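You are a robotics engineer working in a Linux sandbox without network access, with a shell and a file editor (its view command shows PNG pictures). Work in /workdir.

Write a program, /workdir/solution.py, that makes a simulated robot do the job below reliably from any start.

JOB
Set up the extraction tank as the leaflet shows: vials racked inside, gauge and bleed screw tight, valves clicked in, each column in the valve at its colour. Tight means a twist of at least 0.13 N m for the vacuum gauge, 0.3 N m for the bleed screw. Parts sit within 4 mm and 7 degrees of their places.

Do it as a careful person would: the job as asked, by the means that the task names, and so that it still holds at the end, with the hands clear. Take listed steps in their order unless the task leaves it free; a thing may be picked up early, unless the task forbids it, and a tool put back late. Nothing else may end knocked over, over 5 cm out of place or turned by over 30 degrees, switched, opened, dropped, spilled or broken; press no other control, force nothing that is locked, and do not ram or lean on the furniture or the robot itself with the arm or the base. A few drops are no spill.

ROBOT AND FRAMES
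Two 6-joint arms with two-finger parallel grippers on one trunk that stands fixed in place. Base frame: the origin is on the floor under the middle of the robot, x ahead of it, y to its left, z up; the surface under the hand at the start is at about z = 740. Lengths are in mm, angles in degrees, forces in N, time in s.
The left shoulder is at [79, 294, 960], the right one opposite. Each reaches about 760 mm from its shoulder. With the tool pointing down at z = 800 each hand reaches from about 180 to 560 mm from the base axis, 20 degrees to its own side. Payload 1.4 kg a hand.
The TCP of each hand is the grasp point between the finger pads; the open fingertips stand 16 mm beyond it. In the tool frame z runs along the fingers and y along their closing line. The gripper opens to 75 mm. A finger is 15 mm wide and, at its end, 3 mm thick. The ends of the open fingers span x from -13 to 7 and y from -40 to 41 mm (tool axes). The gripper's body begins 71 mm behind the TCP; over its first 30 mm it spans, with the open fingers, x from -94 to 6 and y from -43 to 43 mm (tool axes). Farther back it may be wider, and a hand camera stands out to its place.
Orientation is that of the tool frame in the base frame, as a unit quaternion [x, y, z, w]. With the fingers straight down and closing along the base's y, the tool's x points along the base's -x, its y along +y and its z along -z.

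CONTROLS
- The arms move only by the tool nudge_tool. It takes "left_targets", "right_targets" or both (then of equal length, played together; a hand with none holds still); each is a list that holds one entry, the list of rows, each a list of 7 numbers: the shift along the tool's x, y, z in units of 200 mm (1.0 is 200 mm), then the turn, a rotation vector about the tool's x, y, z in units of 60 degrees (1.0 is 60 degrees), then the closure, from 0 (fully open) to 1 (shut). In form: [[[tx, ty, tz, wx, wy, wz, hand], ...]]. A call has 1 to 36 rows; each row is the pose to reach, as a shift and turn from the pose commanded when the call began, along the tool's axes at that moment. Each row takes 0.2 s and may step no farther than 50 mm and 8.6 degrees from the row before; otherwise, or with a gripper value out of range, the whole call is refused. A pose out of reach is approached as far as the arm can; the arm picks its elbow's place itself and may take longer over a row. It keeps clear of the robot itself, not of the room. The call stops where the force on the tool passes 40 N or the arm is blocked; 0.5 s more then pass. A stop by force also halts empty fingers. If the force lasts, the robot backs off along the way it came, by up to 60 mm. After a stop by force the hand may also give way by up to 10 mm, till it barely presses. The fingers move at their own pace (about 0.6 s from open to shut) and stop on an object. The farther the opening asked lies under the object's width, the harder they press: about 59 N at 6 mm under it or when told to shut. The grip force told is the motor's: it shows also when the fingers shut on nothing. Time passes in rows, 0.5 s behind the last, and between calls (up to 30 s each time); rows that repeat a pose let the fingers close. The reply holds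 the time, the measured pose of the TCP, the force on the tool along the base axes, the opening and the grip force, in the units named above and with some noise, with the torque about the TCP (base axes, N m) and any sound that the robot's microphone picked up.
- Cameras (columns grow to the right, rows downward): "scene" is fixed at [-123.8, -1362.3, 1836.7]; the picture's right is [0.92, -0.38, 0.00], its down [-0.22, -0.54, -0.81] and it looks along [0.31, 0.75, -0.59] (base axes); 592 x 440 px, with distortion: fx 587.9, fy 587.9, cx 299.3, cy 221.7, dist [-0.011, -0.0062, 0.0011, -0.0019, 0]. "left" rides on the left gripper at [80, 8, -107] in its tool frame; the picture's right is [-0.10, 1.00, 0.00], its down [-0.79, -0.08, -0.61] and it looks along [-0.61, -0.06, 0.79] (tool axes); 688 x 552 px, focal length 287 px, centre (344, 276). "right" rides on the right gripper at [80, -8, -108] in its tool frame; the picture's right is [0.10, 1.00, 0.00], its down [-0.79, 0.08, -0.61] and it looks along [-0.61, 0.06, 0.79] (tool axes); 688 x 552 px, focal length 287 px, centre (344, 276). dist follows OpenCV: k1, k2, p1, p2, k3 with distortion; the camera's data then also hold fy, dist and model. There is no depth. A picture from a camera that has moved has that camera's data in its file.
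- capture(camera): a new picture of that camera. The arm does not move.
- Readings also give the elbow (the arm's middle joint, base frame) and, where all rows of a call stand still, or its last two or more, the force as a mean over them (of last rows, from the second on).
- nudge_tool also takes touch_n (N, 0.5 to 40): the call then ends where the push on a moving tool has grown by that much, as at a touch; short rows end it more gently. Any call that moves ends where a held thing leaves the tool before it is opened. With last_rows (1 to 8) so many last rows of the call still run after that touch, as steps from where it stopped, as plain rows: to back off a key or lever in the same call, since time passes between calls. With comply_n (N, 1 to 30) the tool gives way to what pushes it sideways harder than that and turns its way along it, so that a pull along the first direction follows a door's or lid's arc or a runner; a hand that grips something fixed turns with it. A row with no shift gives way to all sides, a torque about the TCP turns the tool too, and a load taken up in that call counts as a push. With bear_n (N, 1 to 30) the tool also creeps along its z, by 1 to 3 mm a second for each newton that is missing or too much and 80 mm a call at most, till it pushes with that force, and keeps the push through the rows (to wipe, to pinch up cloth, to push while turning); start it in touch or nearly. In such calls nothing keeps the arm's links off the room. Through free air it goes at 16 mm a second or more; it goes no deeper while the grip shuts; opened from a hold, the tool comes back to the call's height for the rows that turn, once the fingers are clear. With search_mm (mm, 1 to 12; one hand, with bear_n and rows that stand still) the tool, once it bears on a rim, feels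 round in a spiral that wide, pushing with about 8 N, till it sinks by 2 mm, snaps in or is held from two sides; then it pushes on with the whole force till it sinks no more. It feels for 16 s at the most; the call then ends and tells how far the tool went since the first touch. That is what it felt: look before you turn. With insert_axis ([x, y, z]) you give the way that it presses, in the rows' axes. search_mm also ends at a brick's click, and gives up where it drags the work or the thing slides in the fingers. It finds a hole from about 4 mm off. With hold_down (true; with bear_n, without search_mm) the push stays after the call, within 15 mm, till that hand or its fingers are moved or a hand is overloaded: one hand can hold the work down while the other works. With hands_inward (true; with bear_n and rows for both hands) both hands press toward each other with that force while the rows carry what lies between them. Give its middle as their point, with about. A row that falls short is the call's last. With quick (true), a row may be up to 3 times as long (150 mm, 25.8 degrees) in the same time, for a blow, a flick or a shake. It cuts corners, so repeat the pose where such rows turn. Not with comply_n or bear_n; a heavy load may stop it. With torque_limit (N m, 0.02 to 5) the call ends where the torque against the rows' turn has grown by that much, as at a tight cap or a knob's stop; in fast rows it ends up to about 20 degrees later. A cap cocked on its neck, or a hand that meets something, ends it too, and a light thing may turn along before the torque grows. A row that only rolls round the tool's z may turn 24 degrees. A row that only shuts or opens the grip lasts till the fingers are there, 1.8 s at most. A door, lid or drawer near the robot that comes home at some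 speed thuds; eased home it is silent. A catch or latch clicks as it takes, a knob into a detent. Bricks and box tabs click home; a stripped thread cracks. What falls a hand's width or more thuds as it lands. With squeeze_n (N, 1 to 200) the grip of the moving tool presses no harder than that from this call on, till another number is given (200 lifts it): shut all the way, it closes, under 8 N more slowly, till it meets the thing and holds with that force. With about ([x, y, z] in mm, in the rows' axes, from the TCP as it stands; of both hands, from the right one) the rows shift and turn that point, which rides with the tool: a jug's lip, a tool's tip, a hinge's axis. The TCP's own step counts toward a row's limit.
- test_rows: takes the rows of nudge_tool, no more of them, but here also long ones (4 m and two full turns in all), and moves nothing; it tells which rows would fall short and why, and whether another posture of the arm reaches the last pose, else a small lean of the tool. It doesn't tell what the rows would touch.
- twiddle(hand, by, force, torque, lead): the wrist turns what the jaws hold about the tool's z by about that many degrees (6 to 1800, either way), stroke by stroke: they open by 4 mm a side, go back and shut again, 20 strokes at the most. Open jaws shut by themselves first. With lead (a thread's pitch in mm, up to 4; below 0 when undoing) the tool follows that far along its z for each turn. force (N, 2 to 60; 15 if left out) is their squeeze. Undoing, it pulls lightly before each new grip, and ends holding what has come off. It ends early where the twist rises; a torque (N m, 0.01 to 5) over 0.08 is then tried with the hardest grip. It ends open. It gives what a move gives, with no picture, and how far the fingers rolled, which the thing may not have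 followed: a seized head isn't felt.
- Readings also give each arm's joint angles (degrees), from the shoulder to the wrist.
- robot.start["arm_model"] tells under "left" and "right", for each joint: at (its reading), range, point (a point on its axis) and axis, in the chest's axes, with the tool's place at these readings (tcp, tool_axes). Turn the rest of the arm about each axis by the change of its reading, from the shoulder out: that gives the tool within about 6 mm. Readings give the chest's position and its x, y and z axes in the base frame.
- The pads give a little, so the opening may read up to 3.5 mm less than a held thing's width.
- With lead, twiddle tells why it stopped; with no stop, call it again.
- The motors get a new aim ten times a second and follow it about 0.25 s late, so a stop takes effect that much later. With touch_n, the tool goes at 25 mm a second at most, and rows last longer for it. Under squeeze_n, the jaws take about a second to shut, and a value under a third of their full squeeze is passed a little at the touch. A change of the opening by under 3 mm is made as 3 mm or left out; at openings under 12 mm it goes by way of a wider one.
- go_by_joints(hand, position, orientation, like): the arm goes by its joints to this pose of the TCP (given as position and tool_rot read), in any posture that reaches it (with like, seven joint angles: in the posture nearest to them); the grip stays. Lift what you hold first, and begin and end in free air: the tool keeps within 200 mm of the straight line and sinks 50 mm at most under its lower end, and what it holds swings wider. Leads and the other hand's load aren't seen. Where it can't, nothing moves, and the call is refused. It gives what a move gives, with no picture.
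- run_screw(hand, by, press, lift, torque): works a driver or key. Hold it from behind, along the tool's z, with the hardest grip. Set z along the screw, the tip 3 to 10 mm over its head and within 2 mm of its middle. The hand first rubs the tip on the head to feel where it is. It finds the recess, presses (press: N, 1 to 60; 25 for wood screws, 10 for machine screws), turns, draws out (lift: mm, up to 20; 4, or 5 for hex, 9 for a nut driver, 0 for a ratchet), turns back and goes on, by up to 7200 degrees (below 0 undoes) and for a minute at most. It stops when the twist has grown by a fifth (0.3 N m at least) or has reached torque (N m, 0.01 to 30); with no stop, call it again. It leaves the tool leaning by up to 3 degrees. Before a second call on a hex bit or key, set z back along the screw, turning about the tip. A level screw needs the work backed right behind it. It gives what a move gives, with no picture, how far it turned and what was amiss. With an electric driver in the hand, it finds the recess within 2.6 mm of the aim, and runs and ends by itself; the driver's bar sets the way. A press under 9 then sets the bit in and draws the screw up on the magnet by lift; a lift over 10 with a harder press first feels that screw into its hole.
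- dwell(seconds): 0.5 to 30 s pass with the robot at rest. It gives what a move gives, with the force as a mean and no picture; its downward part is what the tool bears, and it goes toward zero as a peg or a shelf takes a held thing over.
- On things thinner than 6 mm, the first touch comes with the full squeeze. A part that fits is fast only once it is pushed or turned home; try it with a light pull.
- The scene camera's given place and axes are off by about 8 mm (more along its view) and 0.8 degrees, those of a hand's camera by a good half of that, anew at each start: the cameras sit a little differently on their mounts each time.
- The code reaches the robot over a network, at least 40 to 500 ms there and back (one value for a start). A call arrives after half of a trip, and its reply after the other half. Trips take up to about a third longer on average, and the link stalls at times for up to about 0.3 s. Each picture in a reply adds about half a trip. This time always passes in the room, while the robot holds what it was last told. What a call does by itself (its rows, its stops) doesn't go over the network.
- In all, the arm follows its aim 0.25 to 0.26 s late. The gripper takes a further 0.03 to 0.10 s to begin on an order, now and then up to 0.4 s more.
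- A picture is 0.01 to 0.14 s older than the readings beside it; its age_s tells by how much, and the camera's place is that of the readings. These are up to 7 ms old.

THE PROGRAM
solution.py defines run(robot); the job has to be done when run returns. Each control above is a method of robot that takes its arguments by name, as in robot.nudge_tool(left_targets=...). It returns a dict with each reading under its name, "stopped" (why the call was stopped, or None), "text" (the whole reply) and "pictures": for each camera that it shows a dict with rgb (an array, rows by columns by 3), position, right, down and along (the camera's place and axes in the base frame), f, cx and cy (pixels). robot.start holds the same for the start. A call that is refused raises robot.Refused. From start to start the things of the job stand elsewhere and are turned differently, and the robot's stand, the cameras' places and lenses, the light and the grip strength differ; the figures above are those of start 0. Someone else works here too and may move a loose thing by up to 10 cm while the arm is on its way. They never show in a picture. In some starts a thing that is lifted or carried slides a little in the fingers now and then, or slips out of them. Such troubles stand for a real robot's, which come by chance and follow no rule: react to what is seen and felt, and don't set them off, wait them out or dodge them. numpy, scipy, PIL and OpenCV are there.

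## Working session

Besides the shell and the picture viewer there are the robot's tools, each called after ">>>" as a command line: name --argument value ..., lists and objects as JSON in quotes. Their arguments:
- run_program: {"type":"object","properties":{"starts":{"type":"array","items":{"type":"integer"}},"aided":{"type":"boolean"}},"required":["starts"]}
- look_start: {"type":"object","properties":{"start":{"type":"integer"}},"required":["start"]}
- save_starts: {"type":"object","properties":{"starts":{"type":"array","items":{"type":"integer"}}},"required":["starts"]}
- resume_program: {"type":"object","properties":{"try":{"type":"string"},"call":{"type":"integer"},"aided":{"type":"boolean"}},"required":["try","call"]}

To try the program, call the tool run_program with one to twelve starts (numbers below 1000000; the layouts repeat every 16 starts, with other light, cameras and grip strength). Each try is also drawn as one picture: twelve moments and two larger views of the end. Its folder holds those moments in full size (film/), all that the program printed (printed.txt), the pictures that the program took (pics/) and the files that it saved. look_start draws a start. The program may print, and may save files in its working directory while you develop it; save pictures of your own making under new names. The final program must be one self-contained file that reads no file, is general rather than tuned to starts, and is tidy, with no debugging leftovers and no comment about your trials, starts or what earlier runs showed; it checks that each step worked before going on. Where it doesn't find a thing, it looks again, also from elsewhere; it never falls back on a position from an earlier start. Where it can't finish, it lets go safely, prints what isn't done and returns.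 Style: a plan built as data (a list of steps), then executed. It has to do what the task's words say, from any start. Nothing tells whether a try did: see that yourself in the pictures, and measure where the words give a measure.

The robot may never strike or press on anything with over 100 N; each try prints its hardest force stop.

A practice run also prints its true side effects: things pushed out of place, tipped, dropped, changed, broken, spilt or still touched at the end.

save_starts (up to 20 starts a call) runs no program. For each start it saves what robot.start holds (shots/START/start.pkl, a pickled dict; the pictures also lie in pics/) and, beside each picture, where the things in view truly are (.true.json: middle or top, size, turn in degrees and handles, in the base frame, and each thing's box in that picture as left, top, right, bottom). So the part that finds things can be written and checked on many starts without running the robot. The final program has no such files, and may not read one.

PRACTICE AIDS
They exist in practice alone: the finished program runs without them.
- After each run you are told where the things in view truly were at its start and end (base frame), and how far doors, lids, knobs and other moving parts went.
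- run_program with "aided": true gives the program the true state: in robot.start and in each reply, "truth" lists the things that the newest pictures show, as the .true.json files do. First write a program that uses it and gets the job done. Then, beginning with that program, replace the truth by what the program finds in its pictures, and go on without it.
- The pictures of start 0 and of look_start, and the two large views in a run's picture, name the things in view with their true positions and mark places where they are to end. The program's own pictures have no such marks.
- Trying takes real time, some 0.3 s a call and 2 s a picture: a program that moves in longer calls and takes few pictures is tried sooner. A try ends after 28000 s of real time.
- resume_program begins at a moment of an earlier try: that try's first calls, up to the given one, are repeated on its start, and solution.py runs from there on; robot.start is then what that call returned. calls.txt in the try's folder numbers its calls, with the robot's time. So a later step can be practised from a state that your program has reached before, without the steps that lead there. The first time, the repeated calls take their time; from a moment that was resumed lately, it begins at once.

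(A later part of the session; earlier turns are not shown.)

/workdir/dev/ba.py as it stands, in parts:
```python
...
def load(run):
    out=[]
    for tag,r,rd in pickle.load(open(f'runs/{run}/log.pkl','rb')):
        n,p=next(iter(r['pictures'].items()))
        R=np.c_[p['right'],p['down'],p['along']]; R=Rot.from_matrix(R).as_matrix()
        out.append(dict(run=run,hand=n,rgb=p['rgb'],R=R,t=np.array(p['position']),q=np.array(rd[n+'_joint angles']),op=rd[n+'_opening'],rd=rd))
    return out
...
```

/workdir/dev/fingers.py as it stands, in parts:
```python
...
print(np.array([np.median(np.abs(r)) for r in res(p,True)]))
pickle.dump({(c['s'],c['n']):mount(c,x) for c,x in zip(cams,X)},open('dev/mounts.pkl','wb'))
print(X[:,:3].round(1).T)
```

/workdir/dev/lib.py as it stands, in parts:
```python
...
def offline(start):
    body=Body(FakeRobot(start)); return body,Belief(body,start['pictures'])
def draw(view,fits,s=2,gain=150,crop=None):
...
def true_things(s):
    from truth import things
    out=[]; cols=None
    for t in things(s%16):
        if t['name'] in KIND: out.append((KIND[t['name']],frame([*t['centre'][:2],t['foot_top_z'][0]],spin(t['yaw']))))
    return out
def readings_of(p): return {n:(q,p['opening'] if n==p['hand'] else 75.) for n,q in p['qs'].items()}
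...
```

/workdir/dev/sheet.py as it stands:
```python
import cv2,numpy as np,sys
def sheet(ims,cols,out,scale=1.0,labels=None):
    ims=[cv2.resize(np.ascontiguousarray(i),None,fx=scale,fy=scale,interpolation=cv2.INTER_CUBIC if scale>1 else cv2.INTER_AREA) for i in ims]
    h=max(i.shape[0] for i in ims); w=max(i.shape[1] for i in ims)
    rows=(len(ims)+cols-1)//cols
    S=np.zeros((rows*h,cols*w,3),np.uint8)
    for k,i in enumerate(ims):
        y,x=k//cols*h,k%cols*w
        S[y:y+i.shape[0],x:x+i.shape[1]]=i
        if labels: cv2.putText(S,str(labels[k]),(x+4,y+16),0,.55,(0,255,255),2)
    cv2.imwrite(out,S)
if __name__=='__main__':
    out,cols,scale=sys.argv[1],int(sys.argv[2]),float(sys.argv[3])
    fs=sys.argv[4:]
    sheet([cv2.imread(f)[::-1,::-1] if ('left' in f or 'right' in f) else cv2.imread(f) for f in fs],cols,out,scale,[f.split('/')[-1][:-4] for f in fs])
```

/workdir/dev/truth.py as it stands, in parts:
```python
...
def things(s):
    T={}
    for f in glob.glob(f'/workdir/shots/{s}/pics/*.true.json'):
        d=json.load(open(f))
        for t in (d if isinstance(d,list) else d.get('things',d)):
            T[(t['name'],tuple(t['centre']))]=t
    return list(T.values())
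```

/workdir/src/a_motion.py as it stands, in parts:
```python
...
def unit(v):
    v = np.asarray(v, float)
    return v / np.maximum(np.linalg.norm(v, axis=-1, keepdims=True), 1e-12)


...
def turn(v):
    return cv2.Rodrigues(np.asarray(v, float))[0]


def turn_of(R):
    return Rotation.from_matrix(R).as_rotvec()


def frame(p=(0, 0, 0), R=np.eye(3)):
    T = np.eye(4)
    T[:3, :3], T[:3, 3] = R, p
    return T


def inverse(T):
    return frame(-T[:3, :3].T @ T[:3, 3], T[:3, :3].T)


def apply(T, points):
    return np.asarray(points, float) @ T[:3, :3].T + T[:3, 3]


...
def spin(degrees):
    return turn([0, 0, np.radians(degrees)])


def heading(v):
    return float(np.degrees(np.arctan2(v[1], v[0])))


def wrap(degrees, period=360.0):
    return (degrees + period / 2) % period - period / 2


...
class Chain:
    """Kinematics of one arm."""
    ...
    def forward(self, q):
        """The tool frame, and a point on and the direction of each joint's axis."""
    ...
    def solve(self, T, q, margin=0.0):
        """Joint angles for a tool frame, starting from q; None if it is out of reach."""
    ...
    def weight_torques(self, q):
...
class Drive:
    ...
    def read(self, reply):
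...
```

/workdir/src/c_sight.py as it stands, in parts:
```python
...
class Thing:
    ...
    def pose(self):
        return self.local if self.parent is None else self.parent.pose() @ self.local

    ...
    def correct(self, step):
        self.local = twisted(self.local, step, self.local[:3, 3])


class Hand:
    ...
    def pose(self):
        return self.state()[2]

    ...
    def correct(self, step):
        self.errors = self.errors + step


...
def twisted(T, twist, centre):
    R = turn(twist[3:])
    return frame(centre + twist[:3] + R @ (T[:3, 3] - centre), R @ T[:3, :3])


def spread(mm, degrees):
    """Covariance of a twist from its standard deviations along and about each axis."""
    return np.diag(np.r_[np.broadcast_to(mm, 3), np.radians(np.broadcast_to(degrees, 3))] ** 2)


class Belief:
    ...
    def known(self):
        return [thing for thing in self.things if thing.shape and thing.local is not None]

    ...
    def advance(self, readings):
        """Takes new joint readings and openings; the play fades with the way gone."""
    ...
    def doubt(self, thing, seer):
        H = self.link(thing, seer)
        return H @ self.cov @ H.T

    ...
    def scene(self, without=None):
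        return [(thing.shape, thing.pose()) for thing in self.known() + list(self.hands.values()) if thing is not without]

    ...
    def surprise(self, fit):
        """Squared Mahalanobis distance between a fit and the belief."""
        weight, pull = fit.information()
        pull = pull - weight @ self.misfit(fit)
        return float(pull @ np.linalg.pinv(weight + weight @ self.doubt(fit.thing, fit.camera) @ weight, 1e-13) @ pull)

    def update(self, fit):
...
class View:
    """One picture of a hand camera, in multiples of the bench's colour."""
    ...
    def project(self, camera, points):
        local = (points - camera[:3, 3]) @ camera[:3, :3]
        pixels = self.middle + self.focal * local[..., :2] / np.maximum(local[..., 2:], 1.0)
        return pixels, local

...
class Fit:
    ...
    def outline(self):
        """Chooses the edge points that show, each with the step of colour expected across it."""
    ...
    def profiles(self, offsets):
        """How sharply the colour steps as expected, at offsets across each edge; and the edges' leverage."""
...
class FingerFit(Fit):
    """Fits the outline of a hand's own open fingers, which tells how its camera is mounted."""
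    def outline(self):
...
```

```bash
cd /workdir; cat > dev/ba3.py <<'E'
from lib import *
import lib
lib.PLAY[:]=np.radians(.4)
out=[]
for s in (0,2,6,8):
    D=pickle.load(open(f'runs/007_start{s}/pics.pkl','rb')); body,B=offline(D['start'])
    TT=sorted([t for t in true_things(s) if not(s==2 and t[0]=='rack')],key=lambda t:['lid','rack','tank','vial','gauge','screw'].index(t[0]))
    for k,T in TT: B.put(B.add(k),T,spread([.4,.4,.1],[.01,.01,.3])); B.things[-1].sunk_to=765*(k=='vial')
    V=[View(B.hands[p['hand']],p['pic'],readings_of(p)) for p in D['pics']]; cams=[]
    for rep in range(2):
      cams=[]
      for v in V:
        B.advance(v.readings); h=v.hand
        for t in B.known()[:3]:
            f=Fit(v,t,t.pose(),B.doubt(t,h.camera),B.scene(t))
            if f.amount>25 and f.support>.55 and B.surprise(f)<40: B.update(f)
        cams.append(h.camera.pose())
    TH=B.known()
    for t,(k,T) in zip(TH,TT): t.local=frame([*t.local[:2,3],T[2,3]],spin(heading(t.local[:3,0])))
    for it in range(6):
        o=6*len(V); M=o+3*len(TH); H=np.zeros((M,M)); g=np.zeros(M); E_=[]
        for i,(t,(k,T)) in enumerate(zip(TH,TT)):
            w=np.array([1/.3**2]*2+[1/.005**2]); sl=slice(o+3*i,o+3*i+3); H[sl,sl]+=np.diag(w); g[sl]+=w*np.r_[(T[:3,3]-t.local[:3,3])[:2],np.radians(wrap(heading(T[:3,0])-heading(t.local[:3,0])))]
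        for j,v in enumerate(V):
            B.advance(v.readings); h=v.hand; E=cams[j]; sc=[(h.shape,E@inverse(h.camera.local))]; sl=slice(6*j,6*j+6); H[sl,sl]+=np.diag([.01]*3+[1e3]*3); ee=[]
            for i,t in enumerate(TH):
                f=Fit.__new__(Fit); f.view,f.thing,f.eye,f.T=v,t,E,t.pose(); f.others=sc+[(u.shape,u.pose()) for u in TH if u is not t]
                if not f.outline(): continue
                off=np.arange(-4,4.01,.25); st,lev=f.profiles(off); win=(2.5,2,1.5,1,.8,.8)[it]
                k=np.clip((st*np.exp(-.5*(off/(1.5*win))**2)).argmax(1),1,len(off)-2); rr=np.arange(len(k))
                for _ in range(6): k=np.clip(k+np.where(np.maximum(st[rr,k+1],st[rr,k-1])>st[rr,k],np.sign(st[rr,k+1]-st[rr,k-1]),0).astype(int),1,len(off)-2)
                e=off[k]; w=np.clip((st[rr,k]-.02)/(.12*f.size),0,1)*np.minimum(f.size,.7)/.7/(1+(e/win)**2)**2/4; ee+=list(np.abs(e))
                J=np.zeros((len(e),M)); X=apply(f.T,f.points); a=lev[:,:3]
                J[:,sl]=-np.c_[a,np.cross(X-E[:3,3],a)]; J[:,o+3*i:o+3*i+3]=np.c_[a[:,:2],np.cross(X-f.T[:3,3],a)[:,2]]
                H+=J.T@(w[:,None]*J); g+=J.T@(w*e)
            E_.append(np.median(ee) if ee else 9)
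        A=np.linalg.inv(H); x=A@g
        for j in range(len(V)): cams[j]=twisted(cams[j],x[6*j:6*j+6],cams[j][:3,3])
        for i,t in enumerate(TH): y=x[o+3*i:o+3*i+3]; t.correct(np.r_[y[:2],0,0,0,y[2]])
    print(s,np.round(E_,1))
    for n,h in B.hands.items():
        J=[j for j,v in enumerate(V) if v.hand is h and E_[j]<.7]
        out.append(dict(s=s,n=n,chain=h.chain,m=pickle.load(open('dev/mounts.pkl','rb'))[s,n],q=[V[j].readings[n][0] for j in J],E=[cams[j] for j in J],cov=[np.linalg.inv(H[6*j:6*j+6,6*j:6*j+6]) for j in J],way=[D['pics'][j]['way'] for j in J]))
import copy
for r in out: r['chain']=r['chain'].__dict__
pickle.dump(out,open('dev/cams7.pkl','wb'))
E
time python3 dev/ba3.py
cat > dev/kfit.py <<'E'
from lib import *
from scipy.optimize import least_squares
R=pickle.load(open('dev/cams7.pkl','rb'))
for r in R:
    c=Chain.__new__(Chain); c.__dict__=r['chain']; r['chain']=c; r['tq']=[c.weight_torques(q) for q in r['q']]
def run(name,feat,sig,show=False,floor=(.3,.05)):
    tot=[];P=[];EE=[]; pr=np.r_[[.04]*6,[5]*3,[.01]*3,sig]
    def res(p,r,raw=False):
        out=[]
        for q,E,C,w,tq in zip(r['q'],r['E'],r['cov'],r['way'],r['tq']):
            dq=p[:6]+(feat(q,w,tq)@p[12:] if len(p)>12 else 0)
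            T=r['chain'].forward(q+dq)[0]@frame(p[6:9],turn(p[9:12]))@r['m']
            e=np.r_[T[:3,3]-E[:3,3],turn_of(T[:3,:3]@E[:3,:3].T)]
            out.append(e if raw else np.linalg.solve(np.linalg.cholesky(C+spread(*floor)),e))
        return np.array(out) if raw else np.r_[np.concatenate(out),p/pr]
    for r in R:
        o=least_squares(res,np.zeros(len(pr)),args=(r,),x_scale=pr,loss='soft_l1',f_scale=2); P.append(o.x); r['p']=o.x
        tot.append((2*o.cost/len(r['q']),np.linalg.slogdet(o.jac.T@o.jac)[1]+2*np.log(pr).sum()+2*o.cost)); r['e']=res(o.x,r,True); EE.append(r['e'])
    P=np.array(P); t=np.array(tot); print(name,'chi2/view',t[:,0].round(),'-2logL',t[:,1].mean().round(1),'med|e|',np.median(np.abs(np.vstack(EE)),0)*[1,1,1,57,57,57],'\n  mount',P[:,6:9].mean(0),P[:,6:9].std(0),np.degrees(P[:,9:12]).mean(0),np.degrees(P[:,9:12]).std(0))
    if show: print(np.degrees(P[:,:6])); print(np.degrees(P[:,12:]))
f1=lambda q,w,t:np.c_[t*[0,1,1,0,0,0],t*[0,0,0,1,1,1]]
Q0=np.radians([0,30,80,60,90,0])
if __name__=='__main__':
    print('sd cams',np.median([np.sqrt(np.diag(c))*[1,1,1,57,57,57] for r in R for c in r['cov']],0))
    run('sag2',f1,np.radians([.1,1]))
    run('sag2+way',lambda q,w,t:np.c_[f1(q,w,t),np.diag(w)],np.radians([.1,1]+[.15]*6))
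    run('sag2+gain',lambda q,w,t:np.c_[f1(q,w,t),np.diag(q-Q0)],np.radians([.1,1]+[.7]*6),True)
    run('sag2+sign',lambda q,w,t:np.c_[f1(q,w,t),np.diag(np.tanh(t/.1))[:,3:]],np.radians([.1,1]+[.3]*3),True)
E
python3 dev/kfit.py
```

```text
0 [0.2 0.2 0.2 0.2 0.2 0.2 0.2 0.2 0.2 0.2 0.2 0.5 0.5 0.5 0.2 0.5 0.5 0.2 0.2 0.2 0.2 0.2 0.2 0.2 0.2 0.2 0.2 0.2 0.2 0.2 0.2 0.2 0.2 0.5 0.5 0.2 0.2 0.2 0.2 0.5 0.2 0.2 0.2 0.2 0.2 0.2 0.2
 0.2 0.2 0.2 0.2 0.2 0.2 0.2 0.2 0.2 0.2 0.2 0.2 0.2]
2 [0.2 0.2 0.2 0.2 0.2 0.2 0.2 0.2 0.2 0.2 0.2 0.2 0.2 0.2 0.2 0.2 0.2 0.2 0.2 0.2 0.2 0.2 0.2 0.2 0.2 0.2 0.2 0.2 0.2 0.2 0.5 0.5 0.2 0.2 0.2 0.2 0.2 0.2 0.2 0.2 0.2 0.2 0.5 0.2 0.2 0.2 0.2
 0.2 0.2 0.2 0.2 0.2 0.2 0.2 0.2 0.2 0.2 0.2 0.2 0.2]
6 [0.5 0.5 0.5 0.5 0.5 0.5 0.5 0.5 0.5 0.5 0.5 0.5 0.5 0.5 0.5 0.5 0.5 0.5 0.5 0.5 0.5 0.5 0.5 0.5 0.2 0.5 0.5 0.5 0.5 0.5 0.2 0.2 0.2 0.5 0.5 0.5 0.5 0.5 0.5 0.2 0.5 0.2 0.2 0.2 0.5 0.2 0.2
 0.2 0.5 0.5 0.5 0.5 0.2 0.2 0.2 0.2 0.2 0.2 0.2 0.5]
8 [0.2 0.2 0.5 0.5 0.5 0.5 0.5 0.5 0.2 0.2 0.2 0.5 0.5 0.5 0.2 0.2 0.5 0.5 0.5 0.2 0.5 0.5 0.5 0.5 0.2 0.5 0.5 0.5 0.5 0.2 0.5 0.2 0.5 0.5 0.5 0.5 0.5 0.5 0.5 0.5 0.5 0.5 0.5 0.5 0.5 0.5 0.5
 0.5 0.5 0.5 0.5 0.5 0.5 0.5 0.5 0.5 0.5 0.5 0.2 0.5]
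sd cams [0.58 0.6  0.55 0.1  0.12 0.07]
sag2 chi2/view [23. 24. 32. 28. 13. 50. 18. 24.] -2logL 891.2 med|e| [0.74 0.96 0.75 0.16 0.13 0.12] 
  mount [-0.83  0.2   4.64] [1.35 0.5  3.03] [ 0.09  0.11 -0.06] [0.33 0.16 0.1 ]
sag2+way chi2/view [13. 17. 23. 20.  5. 37. 11. 16.] -2logL 657.7 med|e| [0.58 0.9  0.67 0.15 0.12 0.06] 
  mount [-0.75  0.22  4.51] [1.41 0.51 3.26] [ 0.07  0.09 -0.06] [0.31 0.14 0.1 ]
sag2+gain chi2/view [21. 21. 22. 21. 12. 36. 14. 20.] -2logL 738.3 med|e| [0.61 0.78 0.71 0.14 0.11 0.11] 
  mount [-0.28  0.19  1.06] [0.53 0.52 2.39] [ 0.08  0.18 -0.06] [0.31 0.27 0.09]
[[-0.49  2.88 -1.53  2.72  0.85  0.59]
 [ 0.64 -0.05 -2.85  2.03  1.77 -1.35]
 [-0.36  4.37 -2.31  3.64  3.05 -1.3 ]
 [ 0.59 -1.52 -3.99  2.23  1.97 -1.35]
 [ 0.55  0.24 -0.59  0.02  0.02 -0.13]
 [-0.69  1.69 -7.09  6.05 -1.12 -4.1 ]
 [ 2.4  -1.98  1.79 -2.76  2.05  3.59]
 [ 0.68 -0.89 -1.66  0.58  1.65  0.82]]
[[-0.04  0.88 -1.12 -0.35  0.04  0.26  0.75 -0.5 ]
 [ 0.16 -0.36 -0.31 -1.17  0.64  0.03 -0.07 -0.05]
 [-0.09  0.43 -1.13 -1.15 -0.04  0.41  1.53 -0.08]
 [ 0.39 -0.18 -0.88 -3.29  0.33  0.06  0.38  0.12]
 [ 0.06  0.93 -1.08 -0.38  0.08  0.34 -0.18 -0.21]
 [ 0.26  0.2  -1.33 -2.74  1.12  0.71  0.55 -0.14]
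 [ 0.04  0.52 -0.95  0.1  -0.53 -0.27 -1.65 -0.13]
 [ 0.21  0.33 -0.82 -1.94  0.08  0.06  0.35 -0.08]]
sag2+sign chi2/view [23. 23. 25. 28. 13. 47. 15. 23.] -2logL 839.9 med|e| [0.74 0.88 0.71 0.17 0.12 0.12] 
  mount [-0.76  0.15  3.42] [0.98 0.52 2.48] [ 0.11  0.15 -0.06] [0.31 0.22 0.09]
[[-1.43  2.9  -1.19  3.23  0.82  0.59]
 [ 0.48  2.11 -0.8   0.82  1.76 -1.37]
 [-1.41  5.28 -2.13  4.1   3.03 -1.39]
 [-0.12  2.51 -2.2   2.61  1.89 -1.37]
 [-0.4   0.06 -0.07  0.19  0.07 -0.11]
 [-1.18  6.08 -4.68  6.58 -1.09 -4.2 ]
 [ 1.52 -3.28  0.96 -2.2   2.04  3.55]
 [ 0.15  1.58 -0.55  0.85  1.62  0.79]]
[[-0.08  0.73  0.05 -0.19 -0.  ]
 [-0.09  0.09  0.51 -0.19 -0.  ]
 [-0.21  0.39  0.28 -0.71 -0.  ]
 [-0.05  0.6   0.07 -0.2   0.  ]
 [ 0.03  0.75  0.   -0.07  0.  ]
 [-0.25  1.15 -0.06 -0.51  0.  ]
 [ 0.14  0.59 -0.06  0.53  0.  ]
 [-0.06  0.55  0.18 -0.12 -0.  ]]
real	2m29.359s
user	4m52.039s
sys	0m0.664s
```

```bash
cd /workdir; cat > dev/kfit2.py <<'E'
from kfit import *
import copy
def run(name,groups,show=(),floor=(.3,.05)):
    G={'off':[.04]*6,'mt':[5]*3,'mr':[.01]*3,'sag':np.radians([.1,1]),'way':np.radians([.15]*6),'base':[5]*3,'tilt':[.01]*2,'len':[3]*2,'gain':np.radians([.7]*6),'sign':np.radians([.3]*3),'axes':[.005]*8}
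    keys=['off','mt','mr','sag']+groups; pr=np.concatenate([G[k] for k in keys]); ix=np.cumsum([0]+[len(G[k]) for k in keys]); P=[];tot=[];EE=[]
    def res(x,r,raw=False):
        p={k:np.zeros(len(v)) for k,v in G.items()}; p.update({k:x[a:b] for k,a,b in zip(keys,ix,ix[1:])}); out=[]
        c=copy.copy(r['chain']); c.points=c.points.copy(); c.home=c.home.copy()
        for k in (0,1):
            d=unit(c.points[k+2]-c.points[k+1])*p['len'][k]; c.points[k+2:]+=d; c.home[:3,3]+=d
        W=twisted(np.eye(4),np.r_[p['base'],p['tilt'],0],c.points[0])
        for q,E,C,w,t in zip(r['q'],r['E'],r['cov'],r['way'],r['tq']):
            dq=p['off']+f1(q,w,t)@p['sag']+w*p['way']+(q-Q0)*p['gain']+np.r_[0,0,0,np.tanh(t/.1)[3:]*p['sign']]
            T=W@c.forward(q+dq)[0]@frame(p['mt'],turn(p['mr']))@r['m']
            e=np.r_[T[:3,3]-E[:3,3],turn_of(T[:3,:3]@E[:3,:3].T)]
            out.append(e if raw else np.linalg.solve(np.linalg.cholesky(C+spread(*floor)),e))
        return np.array(out) if raw else np.r_[np.concatenate(out),x/pr]
    for r in R:
        o=least_squares(res,np.zeros(len(pr)),args=(r,),x_scale=pr,loss='soft_l1',f_scale=2,max_nfev=12); P.append(o.x)
        tot.append((2*o.cost/len(r['q']),np.linalg.slogdet(o.jac.T@o.jac)[1]+2*np.log(pr).sum()+2*o.cost)); r['e']=res(o.x,r,True); EE.append(r['e'])
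    P=np.array(P); t=np.array(tot); print(name,'chi2/view',t[:,0].round(),'-2logL',t[:,1].mean().round(1),'med|e|',np.median(np.abs(np.vstack(EE)),0)*[1,1,1,57,57,57])
    for k,a,b in zip(keys,ix,ix[1:]):
        if k in show: print(k); print((P[:,a:b]*(1 if k in('mt','base','len') else 57.3)).T)
if __name__=='__main__':
    run('way+base',['way','base'],['base'])
    run('way+base+tilt',['way','base','tilt'],['tilt'])
    run('way+base+len',['way','base','len'],['len'])
    run('all',['way','base','tilt','len','gain','sign'],['off','mt','mr','sag','way','base','tilt','len','gain','sign'])
E
export OPENBLAS_NUM_THREADS=1; time python3 dev/kfit2.py
```

```text
way+base chi2/view [ 3.  4.  6. 11.  5.  7.  5. 12.] -2logL 339.7 med|e| [0.33 0.3  0.41 0.07 0.08 0.05]
base
[[15.51  6.11 19.49  8.05  1.79 19.44 -8.39  5.71]
 [ 1.37  4.6  -1.39  3.47 -1.44  0.13  0.92  1.4 ]
 [-4.68 -2.02 -3.09 -2.05 -1.41 -5.16 -1.6   0.25]]
way+base+tilt chi2/view [3. 4. 5. 4. 3. 6. 6. 5.] -2logL 280.5 med|e| [0.25 0.27 0.28 0.05 0.06 0.05]
tilt
[[ 0.17 -0.24 -0.33 -0.36  0.36 -0.3   0.09 -0.31]
 [ 0.02  0.02 -1.18 -1.   -0.5  -0.2  -0.11 -1.01]]
way+base+len chi2/view [ 3.  4.  6. 11.  5.  7.  5. 11.] -2logL 342.3 med|e| [0.36 0.31 0.38 0.06 0.07 0.05]
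len
[[-0.07 -1.18 -0.04  0.29 -0.45 -0.89 -0.56 -0.43]
 [-0.27 -0.82 -1.93 -1.92 -0.2  -0.19 -1.78 -0.87]]
all chi2/view [3. 3. 4. 3. 2. 6. 3. 5.] -2logL 293.9 med|e| [0.26 0.24 0.26 0.05 0.05 0.04]
off
[[-0.36  0.37  0.29  0.37 -0.02 -0.14  0.97  0.59]
 [ 0.87 -0.19  1.08  0.45  0.09  0.04 -0.64  0.16]
 [ 0.16  0.16  0.66 -0.02  0.03 -0.37  0.26  0.78]
 [ 3.26  0.92  3.66  1.79  0.43  4.53 -2.16  0.4 ]
 [ 0.68  1.59  2.15  1.03 -0.36 -1.64  1.93  0.98]
 [ 1.36 -1.38  0.35 -0.79  0.29 -3.08  3.04  1.23]]
mt
[[-0.69 -0.28 -0.26 -0.2  -0.42 -0.18 -0.23 -0.3 ]
 [ 0.11 -0.05 -0.13 -0.12 -0.35 -0.27 -0.14 -0.19]
 [ 2.95  0.7   0.67  2.52  1.28  2.48  0.98  2.38]]
mr
[[ 0.05  0.1   0.08  0.08 -0.21  0.26 -0.32  0.34]
 [ 0.28  0.26  0.06  0.18 -0.17  0.11  0.02  0.07]
 [-0.09 -0.08 -0.02 -0.05 -0.01 -0.18 -0.19  0.08]]
sag
[[-0.02  0.01 -0.    0.05  0.05  0.07  0.02  0.04]
 [ 0.56  0.25  0.41  0.48  0.54  0.9   0.07  0.35]]
way
[[-0.15 -0.15 -0.17 -0.17 -0.14 -0.15 -0.14 -0.15]
 [-0.06 -0.05 -0.06 -0.06 -0.06 -0.06 -0.04 -0.07]
 [ 0.01 -0.01  0.03 -0.01  0.   -0.01  0.01 -0.01]
 [-0.02 -0.05 -0.03 -0.08 -0.02 -0.11 -0.01 -0.05]
 [-0.04 -0.09 -0.09 -0.07 -0.06 -0.07 -0.07 -0.11]
 [-0.06 -0.08 -0.07 -0.03 -0.06 -0.05 -0.02 -0.04]]
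base
[[10.92  7.77 20.74 10.99  3.58 22.39 -5.64  6.74]
 [ 1.67  4.11 -2.26  1.98  0.53 -0.58 -0.   -0.76]
 [-0.52 -1.83 -4.64 -2.04 -1.21 -2.67 -1.91 -0.32]]
tilt
[[ 0.07 -0.24 -0.21 -0.28  0.14 -0.05  0.08 -0.26]
 [ 0.01 -0.03 -1.14 -1.03 -0.73 -0.73 -0.09 -1.09]]
len
[[ 0.04 -0.09  0.57  0.65  0.07 -2.14 -0.6   1.24]
 [ 1.9  -0.76 -0.92 -1.03  0.43 -0.84 -1.61  0.88]]
gain
[[-0.17  0.09  0.18  0.14 -0.24  0.14 -0.03  0.04]
 [ 0.06  0.09 -0.05 -0.13 -0.03  0.05  0.16 -0.07]
 [-0.16 -0.11 -0.15  0.07  0.02  0.22 -0.   -0.13]
 [ 0.08 -0.16 -0.09 -0.04  0.08  0.14 -0.09 -0.37]
 [ 0.07 -0.15 -0.35  0.04 -0.41 -0.13 -0.18 -0.08]
 [-0.1   0.   -0.03 -0.   -0.03 -0.04 -0.1  -0.04]]
sign
[[ 0.06  0.5   0.19  0.01  0.01  0.05 -0.04  0.07]
 [ 0.01 -0.   -0.02  0.13  0.01  0.05  0.11  0.07]
 [-0.   -0.   -0.   -0.   -0.    0.   -0.    0.  ]]
real	0m51.818s
user	0m51.650s
sys	0m0.056s
```

```bash
cd /workdir
cat > dev/t.py <<'E'
from lib import *
M=pickle.load(open('dev/mounts.pkl','rb')); E=[]; ims=[]
for s in range(16):
    st=pickle.load(open(f'shots/{s}/start.pkl','rb')); body,B=offline(st)
    for n,h in B.hands.items():
        v=View(h,st['pictures'][n],None); f=FingerFit(v,h,h.pose(),B.doubt(h,h.camera),[]); B.update(f)
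        d=h.camera.local@inverse(M[s,n]); E.append(np.r_[d[:3,3],np.degrees(turn_of(d[:3,:3])),f.support])
        if s==0: ims.append(draw(v,[f],2)[100:700,150:1250])
E=np.array(E); print(E[::2].mean(0),E[::2].std(0)); print(E[1::2].mean(0),E[1::2].std(0))
print(np.sqrt(np.diag(B.doubt(h,h.camera)))*[1,1,1,57,57,57])
sheet(ims,1,'v/a.png')
E
python3 dev/t.py
```

```text
[ 0.35  0.39 -1.69  0.25 -0.44  0.44  0.91] [1.18 0.86 2.03 0.19 0.18 0.18 0.04]
[ 0.46 -0.29 -1.41 -0.27 -0.37 -0.45  0.85] [1.5  0.5  0.84 0.2  0.17 0.28 0.06]
[0.4  0.37 0.74 0.26 0.24 0.44]
```

View /workdir/v/a.png

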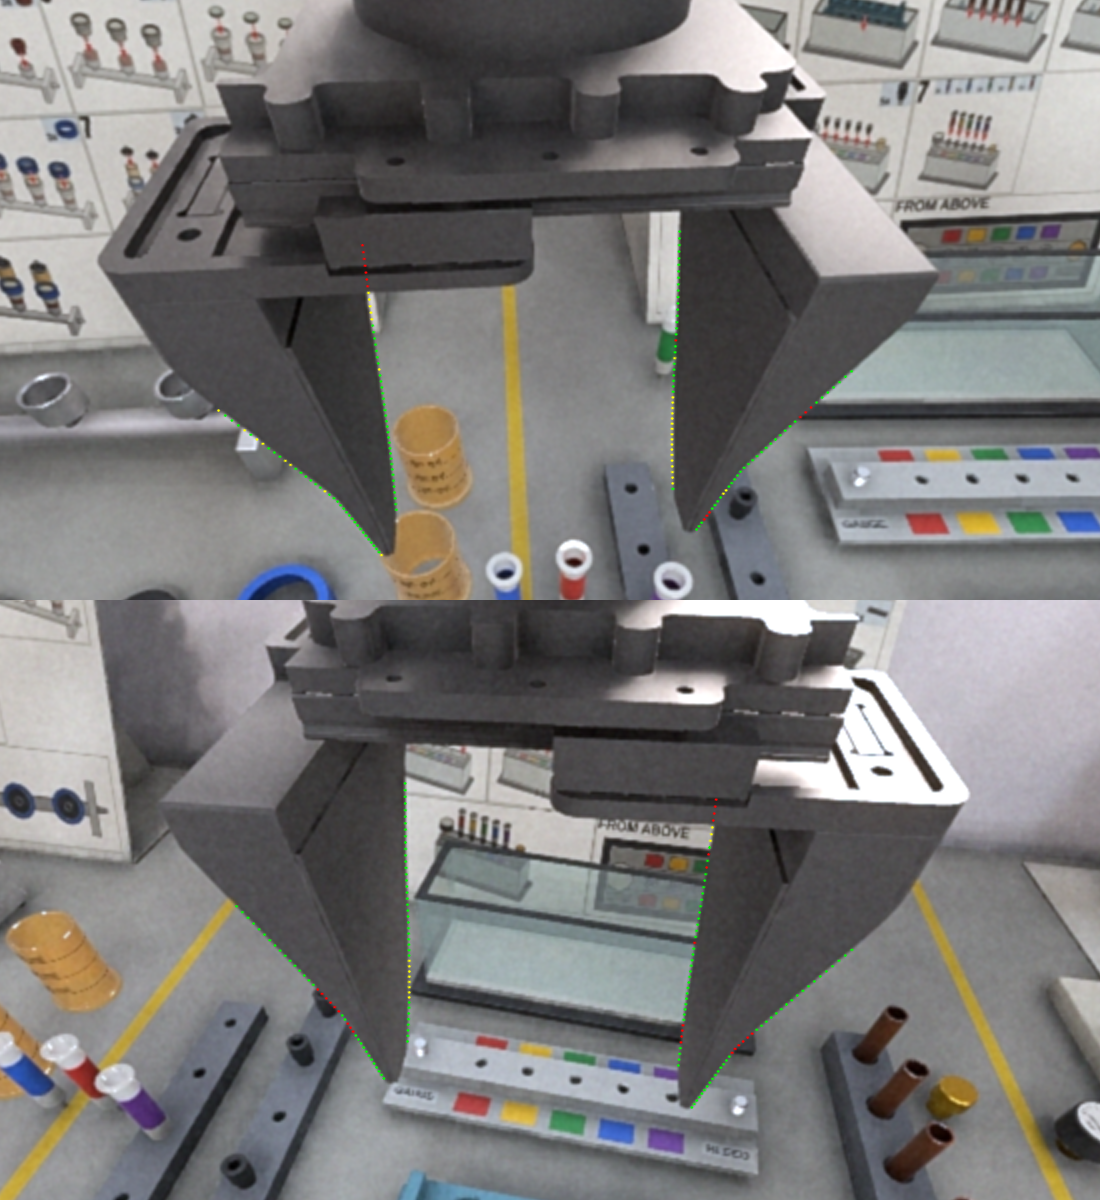

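```bash
cd /workdir; export OPENBLAS_NUM_THREADS=1; python3 - <<'E'
s=open('dev/kfit2.py').read()
s=s.replace("P.append(o.x)","P.append(o.x); r['true']=frame(o.x[6:9],turn(o.x[9:12]))@r['m']")
s=s[:s.index("if __name__")]+'''if __name__=='__main__':
    run('way+base+tilt',['way','base','tilt'],['mt','mr','sag','way'])
    pickle.dump({(r['s'],r['n']):r['true'] for r in R},open('dev/mounts7.pkl','wb'))
'''
open('dev/kfit2.py','w').write(s)
E
python3 dev/kfit2.py
cat > dev/t.py <<'E'
from lib import *
from scipy.optimize import least_squares
M=pickle.load(open('dev/mounts7.pkl','rb')); obs=[]
F=np.array([[16,6.5,-3,2.],[13,6.5,-6,2.6],[6,6.5,-13.9,4.2],[-2,6.5,-19.9,5.6],[-12,6.5,-26,7.6],[-27,6.5,-34,13.9],[-42,6.5,-44.4,20.4]])
def line(G,sign,kind): return np.c_[G[:,1],sign*(37.5+G[:,3]),G[:,0]] if kind==0 else np.c_[G[:,2],0*G[:,0]+sign*37.5,G[:,0]]
for s in (0,2,6,8):
    D=pickle.load(open(f'runs/007_start{s}/pics.pkl','rb')); body,B=offline(D['start'])
    for n,h in B.hands.items():
        V=[View(h,p['pic'],None) for p in D['pics'] if p['hand']==n]; v=V[0]; v.image=np.median([u.image for u in V],0)
        for sign in (-1,1):
            for kind in (0,1):
                px=v.project(M[s,n],line(F,sign,kind))[0]; o=sign if kind==0 else -sign; E=[]
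                for r in range(int(px[0,1])+2,int(px[-1 if kind==0 else -2,1])):
                    x=np.arange(-7,8)*o+int(round(np.interp(r,px[:,1],px[:,0]))); L=v.image[r,x].mean(1); g=L[2:]-L[:-2]; k=g.argmax()
                    if 2<=k<len(g)-2 and g[k]>.12 and L[max(k-3,0)]<.55: E.append((x[k+1]+o*.5*(g[k+1]-g[k-1])/(2*g[k]-g[k+1]-g[k-1]),r))
                obs.append((v,M[s,n],sign,kind,np.array(E)))
def table(p): G=F.copy(); G[:,2]=p[:7]; G[:,3]=p[7:]; return G
def res(p):
    G=table(p); out=[]
    for v,m,sign,kind,E in obs:
        px=v.project(m,line(G,sign,kind))[0]; out.append(E[:,0]-np.interp(E[:,1],px[:,1],px[:,0]))
    return np.r_[np.concatenate(out),(p-np.r_[F[:,2],F[:,3]])*.1]
o=least_squares(res,np.r_[F[:,2],F[:,3]],loss='soft_l1',f_scale=.5); print(table(o.x),np.median(np.abs(o.fun)))
im=[]
for v,m,sign,kind,E in obs[::4][:4]:
    I=cv2.resize(np.clip(v.image*150,0,255).astype(np.uint8)[...,::-1],None,fx=5,fy=5,interpolation=cv2.INTER_CUBIC)
    for sg in(-1,1):
        for k in (0,1):
            for p in v.project(m,line(table(o.x),sg,k))[0]: cv2.circle(I,tuple(((p+.5)*5).astype(int)),2,(0,0,255),-1)
    c=(v.project(m,np.array([0,0,0.]))[0]*5).astype(int); im.append(I[c[1]-130:c[1]+130,c[0]-520:c[0]+520][::-1,::-1])
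sheet(im,1,'v/a.png')
E
python3 dev/t.py
```

```text
way+base+tilt chi2/view [3. 4. 5. 4. 3. 6. 6. 5.] -2logL 280.5 med|e| [0.25 0.27 0.28 0.05 0.06 0.05]
mt
[[-0.34 -0.22 -0.16 -0.32 -0.18 -0.25  0.31 -0.27]
 [-0.37 -0.02 -0.07 -0.07 -0.28 -0.25 -0.1  -0.13]
 [ 2.29  1.23  0.32  1.79  1.09  2.06  0.7   1.23]]
mr
[[-0.08  0.08  0.02  0.08 -0.2   0.24 -0.38  0.34]
 [ 0.21  0.28  0.11  0.18 -0.09  0.06  0.07  0.05]
 [-0.1  -0.08 -0.02 -0.05 -0.01 -0.16 -0.19  0.07]]
sag
[[ 0.02  0.03  0.01  0.03  0.05  0.04  0.04  0.04]
 [ 0.35  0.36  0.55  0.64  0.45  0.56 -0.01  0.72]]
way
[[-0.15 -0.16 -0.16 -0.17 -0.14 -0.15 -0.13 -0.15]
 [-0.06 -0.05 -0.08 -0.06 -0.06 -0.07 -0.04 -0.07]
 [ 0.01 -0.02  0.01 -0.01  0.   -0.01  0.01 -0.01]
 [-0.02 -0.06 -0.04 -0.08 -0.02 -0.12 -0.   -0.05]
 [-0.05 -0.09 -0.11 -0.08 -0.08 -0.08 -0.05 -0.11]
 [-0.06 -0.09 -0.07 -0.04 -0.06 -0.06 -0.03 -0.05]]
[[ 16.     6.5   -0.95   1.88]
 [ 13.     6.5   -6.3    2.5 ]
 [  6.     6.5  -12.54   3.69]
 [ -2.     6.5  -19.08   5.2 ]
 [-12.     6.5  -25.3    6.8 ]
 [-27.     6.5  -34.8   12.89]
 [-42.     6.5  -44.4   19.33]] 0.3839589299239492
```

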